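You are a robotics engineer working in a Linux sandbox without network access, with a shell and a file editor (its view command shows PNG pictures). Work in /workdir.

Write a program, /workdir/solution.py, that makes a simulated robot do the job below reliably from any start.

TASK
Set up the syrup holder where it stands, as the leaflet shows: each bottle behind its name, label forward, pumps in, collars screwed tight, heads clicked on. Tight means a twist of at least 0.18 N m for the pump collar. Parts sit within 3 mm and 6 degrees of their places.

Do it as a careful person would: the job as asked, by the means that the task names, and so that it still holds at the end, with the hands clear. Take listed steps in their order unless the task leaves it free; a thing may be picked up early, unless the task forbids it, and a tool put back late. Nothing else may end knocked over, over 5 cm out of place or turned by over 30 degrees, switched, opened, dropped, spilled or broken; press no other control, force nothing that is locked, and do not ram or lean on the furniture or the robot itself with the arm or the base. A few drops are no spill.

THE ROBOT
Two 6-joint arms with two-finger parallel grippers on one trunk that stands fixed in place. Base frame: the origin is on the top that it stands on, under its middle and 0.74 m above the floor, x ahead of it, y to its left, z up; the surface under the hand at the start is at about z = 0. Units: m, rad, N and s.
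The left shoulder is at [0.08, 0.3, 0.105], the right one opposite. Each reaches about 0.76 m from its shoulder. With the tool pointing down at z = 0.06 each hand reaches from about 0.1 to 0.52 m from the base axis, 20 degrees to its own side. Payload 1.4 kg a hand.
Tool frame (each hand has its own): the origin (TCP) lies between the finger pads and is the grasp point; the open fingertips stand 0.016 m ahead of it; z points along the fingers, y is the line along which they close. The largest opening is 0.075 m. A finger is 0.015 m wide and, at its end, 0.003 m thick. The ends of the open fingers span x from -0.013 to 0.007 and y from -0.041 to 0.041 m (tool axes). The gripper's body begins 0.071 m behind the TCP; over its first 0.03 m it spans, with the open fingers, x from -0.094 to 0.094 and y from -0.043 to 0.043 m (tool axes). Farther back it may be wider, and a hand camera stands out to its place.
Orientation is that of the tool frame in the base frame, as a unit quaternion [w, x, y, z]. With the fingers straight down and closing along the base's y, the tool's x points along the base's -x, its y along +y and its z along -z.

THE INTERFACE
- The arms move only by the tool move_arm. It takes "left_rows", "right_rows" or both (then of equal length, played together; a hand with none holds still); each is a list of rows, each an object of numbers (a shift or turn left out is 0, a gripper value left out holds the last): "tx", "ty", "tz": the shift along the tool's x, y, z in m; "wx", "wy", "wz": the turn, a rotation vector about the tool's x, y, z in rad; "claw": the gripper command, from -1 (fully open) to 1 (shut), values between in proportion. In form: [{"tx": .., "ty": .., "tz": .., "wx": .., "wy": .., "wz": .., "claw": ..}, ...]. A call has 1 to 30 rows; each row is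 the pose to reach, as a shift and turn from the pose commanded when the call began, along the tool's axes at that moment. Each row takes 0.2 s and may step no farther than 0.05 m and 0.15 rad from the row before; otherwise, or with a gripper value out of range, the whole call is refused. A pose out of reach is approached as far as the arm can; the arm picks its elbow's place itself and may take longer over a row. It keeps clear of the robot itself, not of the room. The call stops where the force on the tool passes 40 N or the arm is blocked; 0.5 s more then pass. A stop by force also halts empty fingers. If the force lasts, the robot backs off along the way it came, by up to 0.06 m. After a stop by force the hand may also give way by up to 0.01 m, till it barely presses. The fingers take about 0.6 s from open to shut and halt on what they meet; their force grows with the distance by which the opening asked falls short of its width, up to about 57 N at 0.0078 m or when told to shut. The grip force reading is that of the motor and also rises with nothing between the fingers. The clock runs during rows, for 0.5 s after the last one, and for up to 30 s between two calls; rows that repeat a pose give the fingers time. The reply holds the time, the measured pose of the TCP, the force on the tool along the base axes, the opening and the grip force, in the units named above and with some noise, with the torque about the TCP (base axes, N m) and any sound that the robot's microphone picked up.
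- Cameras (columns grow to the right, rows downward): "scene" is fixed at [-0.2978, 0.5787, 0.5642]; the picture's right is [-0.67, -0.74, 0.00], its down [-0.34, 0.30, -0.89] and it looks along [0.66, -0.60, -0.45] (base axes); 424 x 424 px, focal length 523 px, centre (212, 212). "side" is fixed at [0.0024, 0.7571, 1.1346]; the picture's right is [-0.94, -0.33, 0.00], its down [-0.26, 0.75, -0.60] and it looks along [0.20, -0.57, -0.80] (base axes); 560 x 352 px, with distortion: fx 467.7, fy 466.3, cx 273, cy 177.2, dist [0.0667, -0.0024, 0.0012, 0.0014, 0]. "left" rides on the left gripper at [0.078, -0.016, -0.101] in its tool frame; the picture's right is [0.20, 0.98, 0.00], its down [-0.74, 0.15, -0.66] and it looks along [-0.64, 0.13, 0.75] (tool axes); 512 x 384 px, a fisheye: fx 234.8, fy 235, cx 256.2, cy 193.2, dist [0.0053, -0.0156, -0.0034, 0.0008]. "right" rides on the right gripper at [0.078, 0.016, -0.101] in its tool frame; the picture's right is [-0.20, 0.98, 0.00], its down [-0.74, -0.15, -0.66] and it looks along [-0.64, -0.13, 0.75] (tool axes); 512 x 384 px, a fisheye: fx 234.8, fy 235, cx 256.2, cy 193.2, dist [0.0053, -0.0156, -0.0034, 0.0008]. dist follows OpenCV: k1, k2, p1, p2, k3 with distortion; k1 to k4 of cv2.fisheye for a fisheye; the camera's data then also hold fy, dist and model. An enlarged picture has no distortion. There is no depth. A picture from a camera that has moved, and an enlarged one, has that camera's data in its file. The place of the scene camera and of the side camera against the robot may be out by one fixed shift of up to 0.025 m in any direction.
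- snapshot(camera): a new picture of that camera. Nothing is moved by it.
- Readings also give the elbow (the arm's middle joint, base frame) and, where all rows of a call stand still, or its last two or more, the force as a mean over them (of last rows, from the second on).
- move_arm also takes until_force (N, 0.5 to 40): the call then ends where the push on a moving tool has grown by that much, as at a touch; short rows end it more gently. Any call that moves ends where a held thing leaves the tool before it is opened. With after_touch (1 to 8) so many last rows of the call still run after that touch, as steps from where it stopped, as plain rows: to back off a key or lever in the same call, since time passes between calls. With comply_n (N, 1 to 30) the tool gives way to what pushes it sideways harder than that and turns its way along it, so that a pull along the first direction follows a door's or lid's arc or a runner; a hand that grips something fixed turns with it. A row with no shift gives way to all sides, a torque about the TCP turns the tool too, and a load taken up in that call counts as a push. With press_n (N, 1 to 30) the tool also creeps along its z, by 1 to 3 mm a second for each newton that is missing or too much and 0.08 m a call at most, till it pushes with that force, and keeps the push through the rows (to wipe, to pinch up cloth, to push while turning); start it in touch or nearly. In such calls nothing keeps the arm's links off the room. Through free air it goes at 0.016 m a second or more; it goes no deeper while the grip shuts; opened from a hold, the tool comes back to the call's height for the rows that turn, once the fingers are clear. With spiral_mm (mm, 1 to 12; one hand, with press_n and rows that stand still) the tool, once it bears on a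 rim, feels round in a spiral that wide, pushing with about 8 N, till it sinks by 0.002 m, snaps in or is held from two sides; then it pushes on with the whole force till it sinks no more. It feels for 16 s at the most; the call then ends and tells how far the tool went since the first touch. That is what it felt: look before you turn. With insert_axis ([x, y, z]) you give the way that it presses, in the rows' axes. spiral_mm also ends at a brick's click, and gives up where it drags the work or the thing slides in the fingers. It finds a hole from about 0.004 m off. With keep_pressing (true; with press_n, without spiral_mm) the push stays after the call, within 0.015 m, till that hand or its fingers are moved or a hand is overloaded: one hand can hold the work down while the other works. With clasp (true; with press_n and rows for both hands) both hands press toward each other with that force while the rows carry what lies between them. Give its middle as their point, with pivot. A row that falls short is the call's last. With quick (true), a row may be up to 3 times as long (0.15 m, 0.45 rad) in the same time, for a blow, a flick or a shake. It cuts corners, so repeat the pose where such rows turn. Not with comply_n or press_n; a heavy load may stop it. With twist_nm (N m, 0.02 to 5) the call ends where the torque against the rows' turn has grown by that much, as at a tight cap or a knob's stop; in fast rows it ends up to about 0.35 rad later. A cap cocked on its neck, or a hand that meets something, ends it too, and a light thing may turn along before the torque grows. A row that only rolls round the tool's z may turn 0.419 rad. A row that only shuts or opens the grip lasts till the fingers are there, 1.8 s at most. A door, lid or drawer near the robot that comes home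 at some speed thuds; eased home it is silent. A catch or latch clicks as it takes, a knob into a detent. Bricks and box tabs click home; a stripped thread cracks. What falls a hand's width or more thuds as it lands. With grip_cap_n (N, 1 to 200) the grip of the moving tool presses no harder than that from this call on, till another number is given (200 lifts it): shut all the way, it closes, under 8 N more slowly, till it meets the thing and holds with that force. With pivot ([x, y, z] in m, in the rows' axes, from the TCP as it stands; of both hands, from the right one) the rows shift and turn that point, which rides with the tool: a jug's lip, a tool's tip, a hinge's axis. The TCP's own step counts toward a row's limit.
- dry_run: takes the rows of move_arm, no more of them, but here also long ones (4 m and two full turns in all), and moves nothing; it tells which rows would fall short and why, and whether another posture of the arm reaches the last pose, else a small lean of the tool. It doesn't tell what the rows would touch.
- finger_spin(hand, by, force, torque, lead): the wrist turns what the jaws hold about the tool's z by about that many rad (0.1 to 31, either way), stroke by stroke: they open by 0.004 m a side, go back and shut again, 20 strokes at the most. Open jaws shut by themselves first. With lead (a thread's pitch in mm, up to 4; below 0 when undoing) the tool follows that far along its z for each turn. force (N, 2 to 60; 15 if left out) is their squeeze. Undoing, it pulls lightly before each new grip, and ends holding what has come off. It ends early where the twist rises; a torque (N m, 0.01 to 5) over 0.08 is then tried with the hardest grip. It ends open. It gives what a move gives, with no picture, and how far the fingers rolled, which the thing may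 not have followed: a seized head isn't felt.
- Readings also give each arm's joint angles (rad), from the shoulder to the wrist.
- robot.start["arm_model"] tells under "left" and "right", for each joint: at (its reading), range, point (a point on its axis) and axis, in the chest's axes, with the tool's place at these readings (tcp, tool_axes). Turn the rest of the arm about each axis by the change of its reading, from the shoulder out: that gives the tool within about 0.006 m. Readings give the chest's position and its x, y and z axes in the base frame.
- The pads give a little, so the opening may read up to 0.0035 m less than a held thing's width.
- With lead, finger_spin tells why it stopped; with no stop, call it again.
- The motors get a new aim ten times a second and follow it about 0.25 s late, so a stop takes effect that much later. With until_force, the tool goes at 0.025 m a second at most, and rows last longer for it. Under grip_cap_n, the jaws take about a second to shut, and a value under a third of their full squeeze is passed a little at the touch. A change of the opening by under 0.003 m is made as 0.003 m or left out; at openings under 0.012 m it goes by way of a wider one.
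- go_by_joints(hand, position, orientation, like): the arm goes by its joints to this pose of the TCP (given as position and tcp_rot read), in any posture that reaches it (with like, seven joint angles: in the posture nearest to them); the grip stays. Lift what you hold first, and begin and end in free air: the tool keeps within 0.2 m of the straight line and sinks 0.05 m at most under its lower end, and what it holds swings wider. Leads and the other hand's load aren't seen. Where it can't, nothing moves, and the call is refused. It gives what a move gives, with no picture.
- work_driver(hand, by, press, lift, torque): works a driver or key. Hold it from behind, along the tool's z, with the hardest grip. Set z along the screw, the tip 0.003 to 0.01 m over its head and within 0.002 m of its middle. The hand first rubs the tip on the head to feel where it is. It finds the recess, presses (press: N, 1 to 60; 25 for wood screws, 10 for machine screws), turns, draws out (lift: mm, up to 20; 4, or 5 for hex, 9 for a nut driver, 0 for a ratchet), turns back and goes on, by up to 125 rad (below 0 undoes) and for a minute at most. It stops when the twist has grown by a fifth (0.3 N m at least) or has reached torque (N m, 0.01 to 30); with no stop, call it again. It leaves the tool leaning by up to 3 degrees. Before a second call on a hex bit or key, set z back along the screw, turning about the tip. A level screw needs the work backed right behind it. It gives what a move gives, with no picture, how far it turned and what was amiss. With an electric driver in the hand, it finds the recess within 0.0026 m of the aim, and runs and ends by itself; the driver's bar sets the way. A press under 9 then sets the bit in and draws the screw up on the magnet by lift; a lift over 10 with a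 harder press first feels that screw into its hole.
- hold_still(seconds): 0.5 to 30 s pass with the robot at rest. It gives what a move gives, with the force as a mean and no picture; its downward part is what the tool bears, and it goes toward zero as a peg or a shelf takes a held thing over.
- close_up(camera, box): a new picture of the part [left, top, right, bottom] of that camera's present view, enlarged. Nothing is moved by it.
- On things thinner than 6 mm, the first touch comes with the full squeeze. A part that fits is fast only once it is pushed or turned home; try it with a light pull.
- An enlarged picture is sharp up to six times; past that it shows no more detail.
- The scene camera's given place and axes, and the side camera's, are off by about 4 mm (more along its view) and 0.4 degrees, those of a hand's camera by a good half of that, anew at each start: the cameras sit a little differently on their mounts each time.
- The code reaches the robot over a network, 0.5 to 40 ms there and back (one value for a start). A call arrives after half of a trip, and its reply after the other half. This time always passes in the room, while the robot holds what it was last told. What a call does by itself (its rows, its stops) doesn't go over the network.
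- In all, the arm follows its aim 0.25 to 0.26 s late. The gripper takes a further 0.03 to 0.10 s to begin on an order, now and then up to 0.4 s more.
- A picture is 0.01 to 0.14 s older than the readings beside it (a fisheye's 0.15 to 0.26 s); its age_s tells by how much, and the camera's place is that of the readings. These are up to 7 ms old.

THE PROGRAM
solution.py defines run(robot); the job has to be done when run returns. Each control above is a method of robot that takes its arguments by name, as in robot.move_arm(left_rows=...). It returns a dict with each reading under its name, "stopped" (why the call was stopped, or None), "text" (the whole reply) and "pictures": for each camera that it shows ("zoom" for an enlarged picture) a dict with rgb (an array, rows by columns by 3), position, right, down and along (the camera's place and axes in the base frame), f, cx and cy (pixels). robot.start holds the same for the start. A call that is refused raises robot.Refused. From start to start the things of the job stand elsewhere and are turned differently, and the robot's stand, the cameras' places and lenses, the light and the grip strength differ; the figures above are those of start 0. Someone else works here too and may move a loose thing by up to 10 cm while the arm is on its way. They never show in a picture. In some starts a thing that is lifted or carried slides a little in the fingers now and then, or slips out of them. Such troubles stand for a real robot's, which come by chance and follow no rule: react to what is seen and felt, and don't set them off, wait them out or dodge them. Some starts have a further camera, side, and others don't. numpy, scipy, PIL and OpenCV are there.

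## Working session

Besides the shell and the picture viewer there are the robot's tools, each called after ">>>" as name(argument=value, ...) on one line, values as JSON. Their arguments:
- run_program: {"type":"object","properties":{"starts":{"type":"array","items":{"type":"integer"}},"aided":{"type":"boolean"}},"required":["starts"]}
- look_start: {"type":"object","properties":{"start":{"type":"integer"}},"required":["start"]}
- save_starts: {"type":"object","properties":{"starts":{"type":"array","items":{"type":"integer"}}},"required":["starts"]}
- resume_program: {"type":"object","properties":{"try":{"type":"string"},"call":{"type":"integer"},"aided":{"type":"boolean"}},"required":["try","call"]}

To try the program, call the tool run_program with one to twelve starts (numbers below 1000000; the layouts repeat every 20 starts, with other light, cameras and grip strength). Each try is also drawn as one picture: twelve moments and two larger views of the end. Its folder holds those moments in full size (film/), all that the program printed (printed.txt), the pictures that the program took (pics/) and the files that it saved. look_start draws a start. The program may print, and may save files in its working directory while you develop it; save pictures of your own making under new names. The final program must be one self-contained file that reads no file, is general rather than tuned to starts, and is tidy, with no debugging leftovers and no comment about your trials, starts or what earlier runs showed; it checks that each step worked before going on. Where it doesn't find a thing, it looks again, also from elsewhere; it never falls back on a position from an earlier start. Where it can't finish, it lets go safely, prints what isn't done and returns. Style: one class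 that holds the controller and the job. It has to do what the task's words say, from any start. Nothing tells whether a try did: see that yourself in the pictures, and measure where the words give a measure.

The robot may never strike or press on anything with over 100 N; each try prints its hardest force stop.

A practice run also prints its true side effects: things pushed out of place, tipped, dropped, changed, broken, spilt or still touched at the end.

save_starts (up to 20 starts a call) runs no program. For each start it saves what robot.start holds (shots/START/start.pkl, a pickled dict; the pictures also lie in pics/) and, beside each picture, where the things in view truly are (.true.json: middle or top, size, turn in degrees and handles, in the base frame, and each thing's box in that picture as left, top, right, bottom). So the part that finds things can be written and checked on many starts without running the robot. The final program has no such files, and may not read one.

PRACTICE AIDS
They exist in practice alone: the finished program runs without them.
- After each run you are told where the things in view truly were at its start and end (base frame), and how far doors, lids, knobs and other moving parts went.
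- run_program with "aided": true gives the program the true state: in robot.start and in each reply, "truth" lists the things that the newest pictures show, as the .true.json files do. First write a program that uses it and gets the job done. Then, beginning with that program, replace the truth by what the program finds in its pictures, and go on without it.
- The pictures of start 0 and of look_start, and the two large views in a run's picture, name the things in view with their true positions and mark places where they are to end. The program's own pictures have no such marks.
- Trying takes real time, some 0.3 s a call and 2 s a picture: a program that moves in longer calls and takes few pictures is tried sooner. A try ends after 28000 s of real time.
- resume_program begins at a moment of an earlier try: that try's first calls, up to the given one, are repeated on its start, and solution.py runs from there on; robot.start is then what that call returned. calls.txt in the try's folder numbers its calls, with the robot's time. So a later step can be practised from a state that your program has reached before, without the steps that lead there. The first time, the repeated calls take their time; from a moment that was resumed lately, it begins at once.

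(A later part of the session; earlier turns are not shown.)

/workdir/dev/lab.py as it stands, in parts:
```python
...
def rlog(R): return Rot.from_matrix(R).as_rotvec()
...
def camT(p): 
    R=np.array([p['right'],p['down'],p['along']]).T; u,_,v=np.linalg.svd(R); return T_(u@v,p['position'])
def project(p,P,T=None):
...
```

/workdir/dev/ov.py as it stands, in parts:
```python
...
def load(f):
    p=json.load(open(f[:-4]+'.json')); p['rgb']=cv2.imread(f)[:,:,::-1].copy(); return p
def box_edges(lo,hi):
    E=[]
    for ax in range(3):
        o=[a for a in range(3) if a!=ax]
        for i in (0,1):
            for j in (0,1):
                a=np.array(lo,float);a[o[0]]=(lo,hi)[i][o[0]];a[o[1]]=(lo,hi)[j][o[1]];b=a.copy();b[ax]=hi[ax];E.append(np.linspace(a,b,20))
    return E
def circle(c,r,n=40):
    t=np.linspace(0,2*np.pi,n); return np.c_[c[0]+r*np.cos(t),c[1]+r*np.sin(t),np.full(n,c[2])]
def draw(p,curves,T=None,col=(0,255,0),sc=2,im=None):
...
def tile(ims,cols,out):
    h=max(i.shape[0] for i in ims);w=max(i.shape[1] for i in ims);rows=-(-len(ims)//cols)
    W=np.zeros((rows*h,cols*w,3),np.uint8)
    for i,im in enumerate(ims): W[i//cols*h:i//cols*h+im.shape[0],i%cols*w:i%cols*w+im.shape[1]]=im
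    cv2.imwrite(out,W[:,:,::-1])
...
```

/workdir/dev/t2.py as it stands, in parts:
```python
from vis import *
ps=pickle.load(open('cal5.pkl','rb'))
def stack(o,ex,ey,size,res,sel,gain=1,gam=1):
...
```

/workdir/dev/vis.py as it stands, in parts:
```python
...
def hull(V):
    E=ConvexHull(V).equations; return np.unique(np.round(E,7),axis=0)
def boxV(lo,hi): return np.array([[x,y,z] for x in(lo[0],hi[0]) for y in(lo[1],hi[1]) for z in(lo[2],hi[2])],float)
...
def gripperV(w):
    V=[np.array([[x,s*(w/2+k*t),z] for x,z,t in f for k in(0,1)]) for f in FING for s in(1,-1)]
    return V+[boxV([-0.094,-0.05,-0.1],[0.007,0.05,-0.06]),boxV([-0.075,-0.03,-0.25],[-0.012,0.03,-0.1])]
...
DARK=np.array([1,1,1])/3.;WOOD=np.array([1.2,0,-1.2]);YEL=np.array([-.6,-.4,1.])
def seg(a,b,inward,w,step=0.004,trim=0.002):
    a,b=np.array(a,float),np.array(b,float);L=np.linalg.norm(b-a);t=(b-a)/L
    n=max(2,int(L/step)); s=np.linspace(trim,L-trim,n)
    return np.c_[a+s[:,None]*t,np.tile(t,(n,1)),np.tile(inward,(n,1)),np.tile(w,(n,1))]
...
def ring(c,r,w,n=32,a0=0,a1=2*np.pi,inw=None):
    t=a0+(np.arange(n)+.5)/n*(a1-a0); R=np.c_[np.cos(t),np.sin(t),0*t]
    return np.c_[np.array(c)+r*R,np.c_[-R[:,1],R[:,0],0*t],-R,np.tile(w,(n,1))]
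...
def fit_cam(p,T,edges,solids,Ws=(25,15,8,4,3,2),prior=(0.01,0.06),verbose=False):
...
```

View /workdir/pics/m.png

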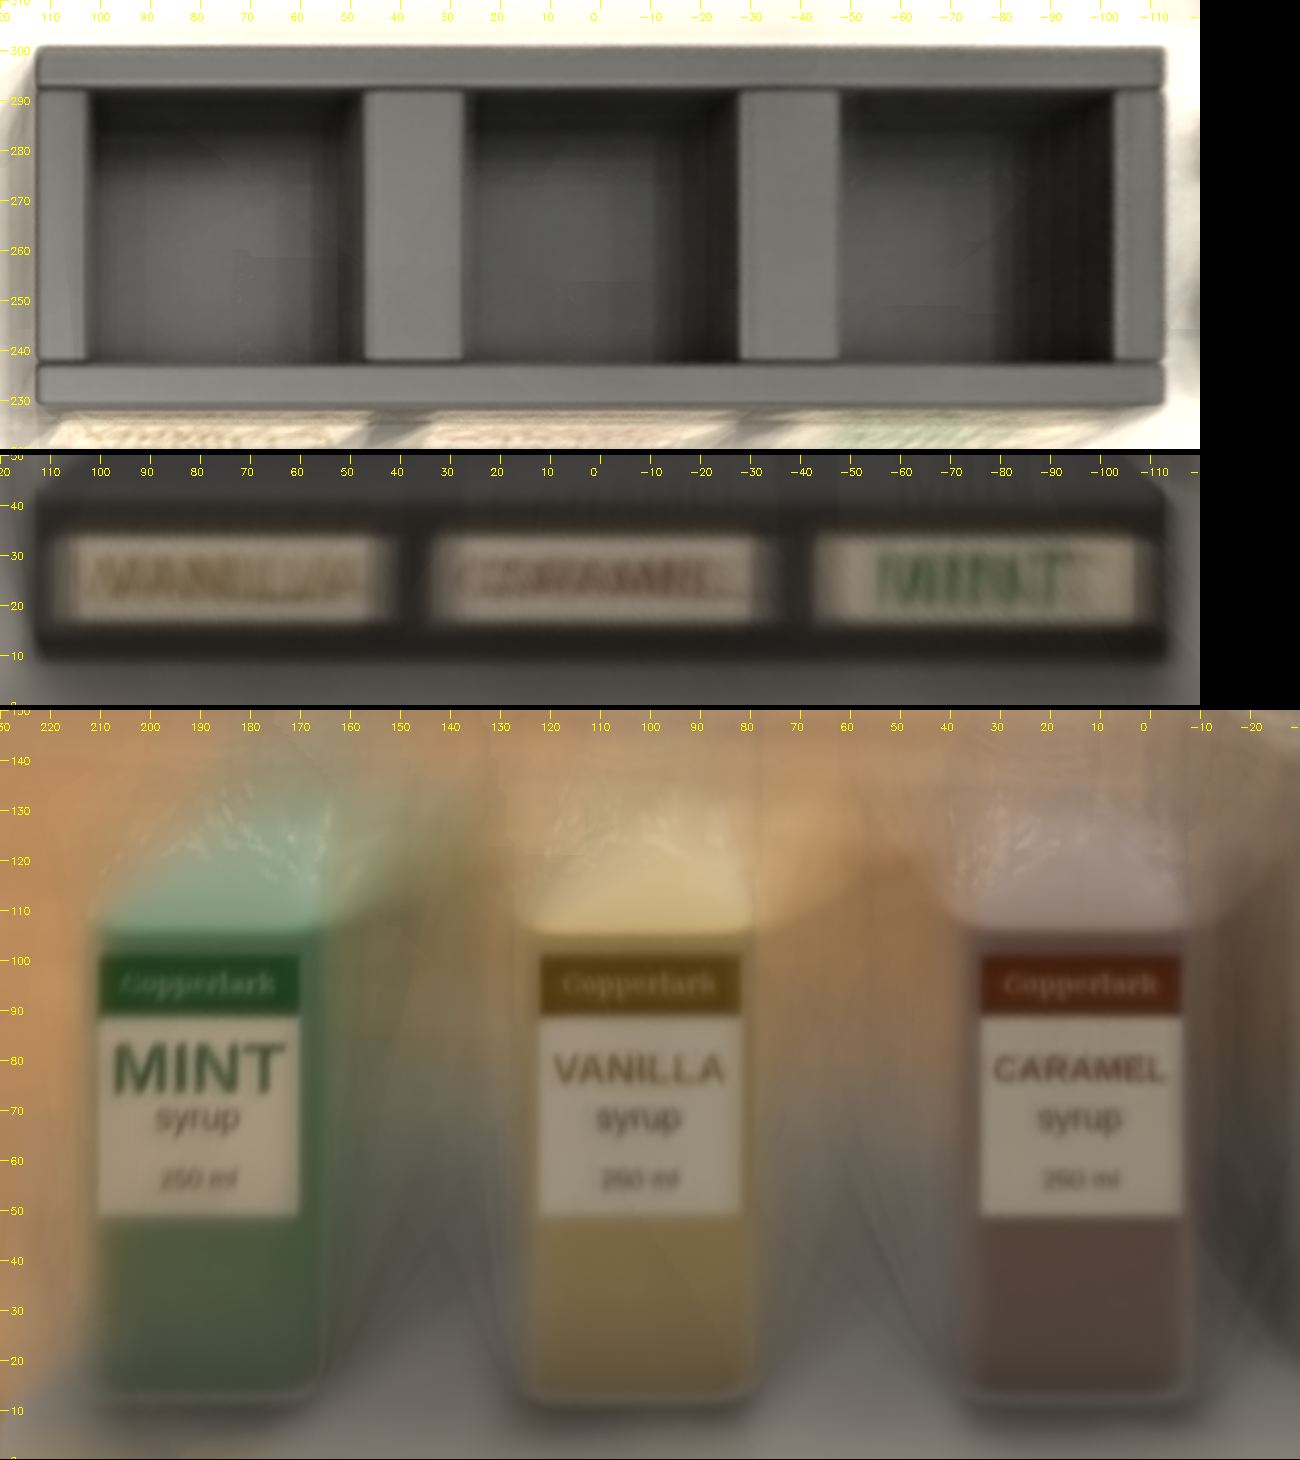

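```bash
cd /workdir/dev; cat > t3.py <<'EOF'
from vis import *
ps=pickle.load(open('cal5.pkl','rb'))
I=np.eye(4)
G0=dict(bx0=190,bx1=480,by=230,bz=8,bz0=0,hx0=229,hx1=301,hy=113,hz=42,hz0=8,px0=237.5,px1=292.5,pw=27.5,pitch=75,nx=228.8,nw=31,nz0=16,nz1=34.5,cr=18.5,cz=26,ch=9,lw=20,lz0=49,lz1=88.5,lz2=101,lx=394)
names=list(G0)
def model(g,eye,g0):
    g={k:v/1000 for k,v in g.items()}; globals().update(g); out=[]
    S=lambda a,b,inw,w,n:seg(a,b,inw,w,np.linalg.norm(np.subtract(a,b))/(n+.5))
    def box(lo,hi,w,ns):
        B=(lo,hi)
        for ax in range(3):
            o=[a for a in range(3) if a!=ax]
            for i in (0,1):
                for j in (0,1):
                    f1=(eye[o[0]]-round(B[i][o[0]],2))*(2*i-1)>0; f2=(eye[o[1]]-round(B[j][o[1]],2))*(2*j-1)>0
                    if f1==f2: continue
                    a=np.array(lo);a[o[0]]=B[i][o[0]];a[o[1]]=B[j][o[1]];b=a.copy();b[ax]=hi[ax]
                    inw=np.zeros(3);inw[o[0]]=1-2*i;inw[o[1]]=1-2*j
                    out.append(S(a,b,inw,w,ns[ax]))
    box([bx0,-by,bz0],[bx1,by,bz],WOOD,(36,56,1)); box([hx0,-hy,hz0],[hx1,hy,hz],DARK,(18,56,8))
    for k in(-1,0,1):
        y=k*pitch
        out+= [S([px1,y-pw,hz],[px1,y+pw,hz],[-1,0,0],DARK,12),S([px0,y-pw,hz],[px0,y+pw,hz],[1,0,0],DARK,12),S([px0,y-pw,hz],[px1,y-pw,hz],[0,1,0],DARK,12),S([px0,y+pw,hz],[px1,y+pw,hz],[0,-1,0],DARK,12)]
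        if eye[0]<0.19: out+=[S([nx,y-nw,nz0],[nx,y+nw,nz0],[0,0,1],-DARK,12),S([nx,y-nw,nz1],[nx,y+nw,nz1],[0,0,-1],-DARK,12),S([nx,y-nw,nz0],[nx,y-nw,nz1],[0,1,0],-DARK,5),S([nx,y+nw,nz0],[nx,y+nw,nz1],[0,-1,0],-DARK,5)]
    for y in(.014,.102,.19):
        out+=[S([lx,y-lw,lz0],[lx,y+lw,lz0],[0,0,1],-DARK,8),S([lx,y-lw,lz1],[lx,y+lw,lz1],[0,0,-1],-DARK,8),S([lx,y-lw,lz2],[lx,y+lw,lz2],[0,0,-1],DARK,8),S([lx,y-lw,lz0],[lx,y-lw,lz1],[0,1,0],-DARK,8),S([lx,y+lw,lz0],[lx,y+lw,lz1],[0,-1,0],-DARK,8)]
    for x in (.223,.291,.353):
        out+=[ring([x,.185,cz],cr,np.array([-.7,-.5,.3]),16),ring([x,.185,cz],ch,np.array([.7,.5,-.3]),12)]
    return np.vstack(out)
HB=hull(boxV([.232,-.11,.011],[.298,.11,.039]))
bot=[(I,hull(boxV([.398,y-.026,.008],[.446,y+.026,.11]))) for y in(.014,.102,.19)]+[(I,HB)]
g=dict(G0); fixed=dict(bx0=.05,bx1=.05,by=.05,bz0=.05,hy=.1,hz0=.2)
for rnd in range(4):
    H=np.diag([fixed.get(k,3.)**-2 for k in names]); b=H@np.array([g[k]-G0[k] for k in names]); keep=[]
    for p in ps:
        G=inv(camT(p))@p['tool']; GH=[hull(v) for v in gripperV(p['w'])]
        sol=lambda T:[(T@G,h) for h in GH]+bot
        T,i=fit_cam(p,p['T'],lambda e:model(g,e,G0),sol,(8,4,2) if rnd==0 else(3,2),prior=(0.05,0.3)); p['T']=T; p['X']=T@G; p['info']=i; p.pop('log')
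        eye=T[:3,3]; E=model(g,eye,G0)
        from scipy.spatial import cKDTree
        dd,idx=cKDTree(E[:,:3]).query(i['E'][:,:3]); ok=i['inl']&(dd<1e-6); idx=idx[ok]
        if ok.sum()<30 or p.get('model'): continue
        P=E[idx,:3]; u=project(p,P,T); tt=project(p,P+E[idx,3:6]*1e-4,T)-u; n=np.c_[tt[:,1],-tt[:,0]]; n/=np.linalg.norm(n,axis=1)[:,None]
        r=((u-i['x'][ok])*n).sum(1)
        Jc=np.array([((project(p,P,T_(rv(d[3:])@T[:3,:3],T[:3,3]+d[:3]))-u)*n).sum(1)/1e-6 for d in np.eye(6)*1e-6]).T
        Jg=np.array([((project(p,model({**g,k:g[k]+1e-3},eye,G0)[idx,:3],T)-u)*n).sum(1)/1e-3 for k in names]).T
        Q=np.linalg.qr(Jc)[0]; Jg-=Q@(Q.T@Jg); r-=Q@(Q.T@r)
        H+=Jg.T@Jg; b+=Jg.T@r; keep.append(np.mean(r**2))
    d=-np.linalg.solve(H,b); g={k:g[k]+d[j] for j,k in enumerate(names)}
    print(np.sqrt(np.mean(keep)),{k:round(float(v),2) for k,v in g.items()})
pickle.dump(ps,open('cal5b.pkl','wb'))
EOF
time python3 t3.py
cat > t4.py <<'EOF'
from vis import *
ps=pickle.load(open('cal5b.pkl','rb'))
m=pickle.load(open('../shots/2/start.pkl','rb'))['arm_model']
for h in BASE:
    A=Arm(m[h]); prev=None
    for p in ps:
        if p['cam']!=h or p.get('model'): continue
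        e=np.r_[p['X'][:3,3]-p['tool'][:3,3],rlog(p['X'][:3,:3]@p['tool'][:3,:3].T)]
        F,J,_=A.fk(p['q'],True); dq=np.degrees(np.linalg.solve(J,e))
        print(p['name'],p['info']['inl'].sum(),np.round(e[:3]*1e3,1),np.round(np.degrees(e[3:]),1),'dq',np.round(dq,1),'dir',np.sign(p['q']-prev).astype(int) if prev is not None else '',np.round(p['q'],1)); prev=p['q']
EOF
python3 t4.py
```

```text
0.38426859587675216 {'bx0': 190.06, 'bx1': 479.98, 'by': 229.94, 'bz': 5.06, 'bz0': 0.02, 'hx0': 228.78, 'hx1': 300.72, 'hy': 112.82, 'hz': 38.85, 'hz0': 7.74, 'px0': 237.38, 'px1': 292.4, 'pw': 27.56, 'pitch': 74.97, 'nx': 228.83, 'nw': 31.14, 'nz0': 15.16, 'nz1': 32.9, 'cr': 18.16, 'cz': 22.59, 'ch': 8.64, 'lw': 20.09, 'lz0': 45.8, 'lz1': 85.61, 'lz2': 97.77, 'lx': 393.61}
0.3016250546661152 {'bx0': 190.11, 'bx1': 479.97, 'by': 229.92, 'bz': 4.58, 'bz0': 0.03, 'hx0': 228.85, 'hx1': 300.55, 'hy': 112.71, 'hz': 39.62, 'hz0': 7.58, 'px0': 237.5, 'px1': 292.5, 'pw': 27.5, 'pitch': 74.98, 'nx': 228.53, 'nw': 31.32, 'nz0': 15.91, 'nz1': 33.43, 'cr': 18.04, 'cz': 22.02, 'ch': 8.57, 'lw': 20.1, 'lz0': 45.3, 'lz1': 85.16, 'lz2': 97.27, 'lx': 393.61}
0.29079969889368323 {'bx0': 190.13, 'bx1': 479.97, 'by': 229.92, 'bz': 4.41, 'bz0': 0.04, 'hx0': 228.88, 'hx1': 300.68, 'hy': 112.71, 'hz': 38.95, 'hz0': 7.48, 'px0': 237.5, 'px1': 292.5, 'pw': 27.5, 'pitch': 74.98, 'nx': 228.44, 'nw': 31.37, 'nz0': 16.13, 'nz1': 33.59, 'cr': 18.02, 'cz': 21.83, 'ch': 8.53, 'lw': 20.1, 'lz0': 45.12, 'lz1': 84.99, 'lz2': 97.09, 'lx': 393.64}
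0.2873397203772724 {'bx0': 190.13, 'bx1': 479.97, 'by': 229.92, 'bz': 4.35, 'bz0': 0.04, 'hx0': 228.89, 'hx1': 300.55, 'hy': 112.72, 'hz': 39.52, 'hz0': 7.45, 'px0': 237.5, 'px1': 292.5, 'pw': 27.5, 'pitch': 75.0, 'nx': 228.46, 'nw': 31.37, 'nz0': 16.08, 'nz1': 33.55, 'cr': 18.02, 'cz': 21.74, 'ch': 8.51, 'lw': 20.1, 'lz0': 45.04, 'lz1': 84.9, 'lz2': 97.02, 'lx': 393.64}
056_zoom 274 [ 5.8  6.5 -6.9] [ 1.   1.4 -0.2] dq [-1.4  1.3 -0.1  0.5 -0.5 -1.6] dir  [0.9 0.5 1.2 1.5 1.6 0.7]
059_zoom 371 [ 0.9  4.4 -7.9] [ 0.7  1.8 -1.3] dq [-1.2  1.2  0.2  0.6 -1.1 -2.3] dir [-1 -1  1 -1 -1  1] [0.5 0.  1.5 1.3 1.5 1.3]
063_zoom 468 [ 0.7  3.2 -5.6] [ 1.   1.9 -0.2] dq [-1.3  1.1  0.5  0.4 -0.9 -1.4] dir [ 1 -1  1  1  1 -1] [ 0.8 -0.2  1.8  1.4  1.6  0.1]
066_zoom 309 [ 2.7  8.8 -8.9] [ 2.8  1.4 -0.8] dq [-1.2  1.   0.2  2.  -1.  -1.8] dir [ 1  1 -1 -1 -1  1] [1.2 0.2 1.3 1.2 1.5 0.5]
069_zoom 475 [ 0.  -0.8 -6.8] [ 0.1  1.6 -1.3] dq [-0.5  0.7  1.1 -0.2 -1.2 -1.4] dir [-1 -1  1  1 -1  1] [ 0.4 -0.4  1.7  1.5  1.5  0.5]
073_zoom 300 [ 2.9  6.5 -6.7] [ 1.2  1.9 -0.2] dq [-1.3  1.2 -0.   0.9 -0.8 -1.4] dir [ 1  1 -1 -1  1 -1] [0.8 0.3 1.3 1.3 1.6 0.3]
076_zoom 367 [ 1.1  4.7 -9.7] [ 2.2  1.3 -0.5] dq [-0.9  0.9  0.7  1.  -0.7 -1.2] dir [ 1 -1  1 -1  1 -1] [ 1.  -0.2  1.6  1.2  1.6 -0.1]
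079_zoom 263 [ 1.2  3.7 -8.8] [ 1.8  1.5 -0.9] dq [-0.6  1.2  0.5  0.7 -0.5 -1.4] dir [-1  1 -1  1 -1  1] [1.  0.3 1.1 1.5 1.6 0.1]
082_zoom 290 [ 2.2  6.6 -7.4] [ 1.9  1.2 -0.1] dq [-0.8  0.9  0.5  0.8 -0.3 -0.9] dir [ 1  1  1 -1 -1 -1] [ 1.1  0.5  1.2  1.4  1.6 -0. ]
086_zoom 402 [-0.1  1.2 -8.5] [ 1.   1.7 -1.7] dq [-0.7  1.4  0.5  0.2 -1.2 -2.1] dir [-1 -1  1 -1 -1  1] [ 0.5 -0.5  2.   1.   1.5  0.2]
089_zoom 484 [ 2.   4.7 -8.9] [ 1.1  1.3 -0.3] dq [-1.5  0.3  1.3  0.1 -1.1 -1.4] dir [ 1  1 -1  1  1 -1] [ 0.8 -0.3  1.6  1.2  1.6  0.1]
092_zoom 295 [-2.   3.9 -8.3] [ 1.4  1.7 -1. ] dq [-0.5  0.7  0.7  0.8 -0.9 -1.2] dir [-1  1 -1 -1  1 -1] [ 0.8 -0.   1.6  1.1  1.6  0. ]
096_zoom 304 [-0.1  2.9 -8.2] [-0.3  1.4 -1.4] dq [-1.7  0.9  0.8 -0.2 -2.  -2.4] dir [-1 -1  1 -1 -1  1] [ 0.2 -0.4  1.9  1.   1.5  1.3]
099_zoom 279 [ 3.5  7.  -9.3] [ 1.1  1.5 -0.5] dq [-1.4  0.6  0.8  0.6 -1.2 -1.5] dir [ 1  1 -1  1  1 -1] [0.8 0.3 1.1 1.2 1.5 1. ]
103_zoom 163 [  1.2   5.8 -10.9] [ 2.2  1.4 -0.7] dq [-0.9  0.7  0.8  1.  -1.1 -1.3] dir [ 1 -1  1 -1  1 -1] [ 1.1  0.1  1.4  1.1  1.6 -0.3]
106_zoom 319 [-1.   0.8 -5.6] [ 0.7  1.8 -0.7] dq [-0.4  1.4  0.1  0.4 -0.7 -1. ] dir [-1 -1  1  1 -1 -1] [ 0.6 -0.2  1.9  1.2  1.6 -0.3]
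109_zoom 356 [-1.5  4.4 -9.2] [ 2.1  1.2 -0.6] dq [-0.2  0.4  1.5  0.6 -0.3 -0.7] dir [ 1  1 -1  1  1  1] [ 1.1  0.1  1.2  1.5  1.6 -0.3]
113_zoom 226 [ 1.1  2.6 -4.7] [ 0.9  2.  -0.6] dq [-1.1  1.6  0.   0.5 -0.8 -1.6] dir [-1 -1  1 -1 -1  1] [ 0.8 -0.1  1.8  1.4  1.6 -0.1]
116_zoom 352 [-0.8  4.7 -8.5] [ 1.7  1.8 -0.6] dq [-0.7  0.7  0.9  0.8 -0.7 -1.1] dir [ 1  1 -1 -1  1 -1] [ 0.9  0.   1.4  1.4  1.6 -0.2]
119_zoom 517 [-1.3  2.2 -7.1] [ 1.7  1.7 -1.3] dq [-0.6  1.2  0.2  1.  -0.9 -1.6] dir [-1 -1  1 -1 -1  1] [ 0.7 -0.5  1.9  1.1  1.6 -0.1]
122_zoom 320 [ 3.8  7.5 -7.9] [ 2.1  1.1 -0.1] dq [-1.2  0.9  0.9  0.6 -0.4 -1.3] dir [ 1  1 -1  1 -1 -1] [ 1.2  0.2  1.6  1.2  1.6 -0.1]
126_zoom 274 [-1.2  0.1 -6.1] [ 0.5  2.  -0.6] dq [-0.2  1.5 -0.   0.5 -0.7 -0.7] dir [-1 -1  1 -1  1 -1] [ 0.6 -0.1  1.8  1.2  1.6 -0.4]
129_zoom 421 [ 2.4  6.9 -9.2] [ 1.8  1.5 -1.2] dq [-1.8  1.1  0.3  1.1 -1.6 -2.4] dir [ 1 -1  1 -1 -1  1] [ 0.9 -0.2  1.9  0.9  1.5  0.6]
132_zoom 325 [ 2.7  6.1 -9.4] [ 1.9  1.4 -0.6] dq [-1.3  0.7  0.8  0.9 -1.2 -1.5] dir [ 1  1 -1  1  1 -1] [ 1.1 -0.   1.4  1.2  1.6  0.3]
136_zoom 328 [ 0.7  2.  -5. ] [ 0.   1.8 -1. ] dq [-1.   1.4  0.3  0.  -0.9 -2. ] dir [-1 -1  1  1  0  1] [ 0.4 -0.3  1.9  1.4  1.6  0.7]
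139_zoom 297 [ 0.9  5.4 -7.9] [ 0.7  1.7 -0.8] dq [-1.6  0.8  0.6  0.6 -1.4 -1.9] dir [ 1  1 -1 -1 -1  1] [ 0.5 -0.2  1.6  1.2  1.5  0.8]
145_zoom 296 [-5.4  1.3 -1.6] [ 2.  -0.4 -3.9] dq [ 0.6 -3.3  5.3 -3.8  0.8  4.6] dir  [0.8 0.3 1.2 1.2 1.5 0.7]
148_zoom 447 [-6.2  4.6 -1.9] [ 2.2  0.1 -4.1] dq [ 1.1 -2.3  3.4 -3.1  0.6  5.2] dir [ 1 -1  1  1  1 -1] [1.  0.  1.3 1.4 1.5 0.4]
152_zoom 334 [-9.1  3.4 -2.4] [ 2.1  0.9 -3.1] dq [ 1.2 -2.5  4.6 -3.5  0.8  4.6] dir [-1  1 -1 -1 -1  1] [1.  0.3 1.2 1.1 1.5 0.4]
155_zoom 166 [-3.   1.5 -2. ] [ 1.5 -2.1 -3.8] dq [-0.2 -3.2  3.3 -2.7 -0.3  3.7] dir [-1 -1  1  1  1  1] [ 0.4 -0.1  1.9  1.2  1.6  0.5]
159_zoom 328 [-6.7  2.9 -4.8] [ 1.7 -0.6 -4.7] dq [ 0.9 -1.5  2.7 -3.   0.5  5.6] dir [ 1  1 -1 -1  1 -1] [ 1.1  0.2  1.6  1.2  1.6 -0.3]
162_zoom 418 [-4.6  0.8  1.3] [ 2.6 -0.7 -2.8] dq [ 0.1 -3.   2.1 -1.2 -0.1  3.5] dir [-1 -1  1 -1 -1  1] [ 0.5 -0.5  2.1  1.1  1.5  0.5]
166_zoom 262 [-3.6  1.4 -4.3] [ 1.7 -0.8 -4.3] dq [ 0.1 -2.2  3.6 -3.2  0.   4.4] dir [ 1  1 -1  1  1 -1] [ 0.8  0.2  1.5  1.3  1.6 -0. ]
169_zoom 269 [-4.5  2.2 -0.8] [ 2.5  0.4 -3.7] dq [ 0.4 -1.5  2.  -2.1  0.2  4.4] dir [ 1 -1  1 -1  1 -1] [ 0.9 -0.   1.6  1.1  1.6 -0.3]
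172_zoom 467 [-6.1  3.7 -2.4] [ 1.6 -0.9 -3.9] dq [ 1.5 -3.4  5.5 -4.   1.2  5.3] dir [-1  1 -1  1 -1  1] [0.9 0.2 1.2 1.4 1.5 1.4]
176_zoom 449 [-6.3  3.3 -1.6] [ 2.3  0.3 -3.7] dq [ 1.  -2.4  3.7 -3.1  0.8  4.8] dir [ 1 -1  1 -1  1 -1] [1.  0.1 1.3 1.3 1.6 0.2]
179_zoom 228 [-3.2  1.2 -1.8] [ 1.7 -1.6 -3.9] dq [-0.  -3.   2.9 -2.2 -0.1  3.9] dir [-1 -1  1 -1  1  1] [ 0.5 -0.2  1.9  1.2  1.6  0.6]
182_zoom 166 [-3.8  2.3 -3.6] [ 1.7 -0.7 -4.8] dq [ 0.2 -1.4  2.2 -2.6  0.   5. ] dir [ 1  1 -1  1  1 -1] [ 1.   0.1  1.6  1.3  1.6 -0.4]
186_zoom 136 [-2.3  2.1 -1.6] [ 1.3 -1.4 -3.8] dq [ 0.  -2.4  2.8 -2.3 -0.1  3.9] dir [-1 -1  1 -1 -1  1] [0.5 0.  1.7 1.3 1.6 0.7]
189_zoom 130 [-5.   1.   2.6] [ 2.3 -0.8 -3. ] dq [ 0.5 -3.   2.6 -1.5  0.3  4. ] dir [-1 -1  1 -1 -1  1] [ 0.3 -0.4  2.   0.9  1.5  1.3]
193_zoom 322 [-5.4  3.3 -2.7] [ 2.3  0.4 -4.1] dq [ 0.6 -1.5  2.7 -2.8  0.2  5. ] dir [ 1  1 -1  1  1 -1] [ 1.   0.3  1.2  1.4  1.6 -0.7]
196_zoom 190 [ 1.2  0.4 -0. ] [ 1.4  1.4 -2.5] dq [-1.  -0.6  1.  -1.  -1.4  2. ] dir [ 1  1 -1  1 -1  1] [1.1 0.5 1.  1.4 1.6 0.1]
199_zoom 449 [-7.4  4.  -1.9] [ 1.9 -0.2 -3.4] dq [ 1.3 -3.6  6.2 -4.5  1.   4.7] dir [-1 -1  1 -1 -1  1] [0.9 0.3 1.  1.4 1.5 1. ]
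202_zoom 216 [ 1.5  1.7 -4.5] [ 3.4 -0.  -3.1] dq [-1.1 -2.1  4.  -4.  -1.6  3. ] dir [-1 -1  1 -1  1 -1] [0.7 0.  1.5 1.2 1.6 0.4]
206_zoom 268 [-4.1  1.5 -0.2] [ 2.9  0.4 -3.4] dq [ 0.2 -1.9  2.5 -2.2  0.1  4.3] dir [ 1 -1  1 -1  1 -1] [ 0.8 -0.1  1.6  1.   1.6 -0.1]
209_zoom 452 [-5.4  2.9 -2.8] [ 1.8 -0.4 -3.7] dq [ 0.9 -2.3  3.5 -2.9  0.7  4.6] dir [ 1  1 -1  1 -1  1] [1.  0.1 1.4 1.4 1.6 0.4]
212_zoom 340 [-5.8  3.4 -1.4] [ 1.6 -1.2 -3.9] dq [ 1.2 -2.7  2.5 -2.   0.3  5.1] dir [-1 -1  1 -1 -1  1] [ 0.8 -0.2  1.8  1.4  1.6  0.7]
215_zoom 422 [-5.8  3.1 -1.4] [ 2.1  0.  -4.2] dq [ 1.3 -2.4  2.3 -1.8  0.8  5.7] dir [ 1 -1 -1 -1 -1 -1] [ 0.9 -0.4  1.8  1.3  1.5  0.4]
218_zoom 407 [-7.1  3.3 -2.7] [ 1.7 -0.5 -3.6] dq [ 1.4 -2.6  3.9 -3.1  0.9  5. ] dir [ 1  1 -1  1  1  1] [1.1 0.1 1.4 1.4 1.5 0.9]
222_zoom 331 [-7.6  3.3 -3.4] [ 1.8 -0.3 -4.5] dq [ 1.3 -1.5  2.1 -2.4  0.5  5.8] dir [ 1 -1  1 -1  1 -1] [ 1.2 -0.1  1.8  1.2  1.6 -0.3]
225_zoom 403 [-7.   1.7 -1.3] [ 2.2  0.2 -3.1] dq [ 0.8 -2.4  3.1 -2.4  0.4  4.2] dir [-1  1 -1 -1 -1  1] [ 0.9 -0.1  1.8  0.9  1.5  0.4]
228_zoom 284 [-4.8  2.8 -3. ] [ 2.3 -0.  -4.1] dq [ 0.4 -2.9  5.5 -4.5  0.2  4.7] dir [ 1  1 -1  1  1 -1] [1.  0.5 1.  1.3 1.6 0.1]
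real	0m38.718s
user	0m37.398s
sys	0m1.515s
```

```bash
cd /workdir/dev; cat > t5.py <<'EOF'
from vis import *
ps=pickle.load(open('cal5.pkl','rb'))
ims=[]
for p in ps:
    if p['name'] in ('148_zoom','069_zoom'):
        C=box_edges([.19,-.23,0],[.48,.23,.008])+box_edges([.229,-.113,.008],[.301,.113,.042])+[circle([x,.185,z],.0185) for x in(.223,.291,.353) for z in (.008,.026)]
        p['rgb']=(255*(p['rgb']/255.)**0.6).astype(np.uint8)
        im=draw(p,[],p['T'],sc=3)
        for c in C:
            for u in project(p,c,p['T']): cv2.circle(im,tuple(np.int32(u*3)),1,(0,255,0),-1)
        ims.append(im[300:1100]); print(p['T'][:3,3])
tile(ims,1,'/workdir/pics/m.png')
EOF
python3 t5.py
```

```text
[0.1254 0.1908 0.3221]
[ 0.0978 -0.0783  0.3119]
```

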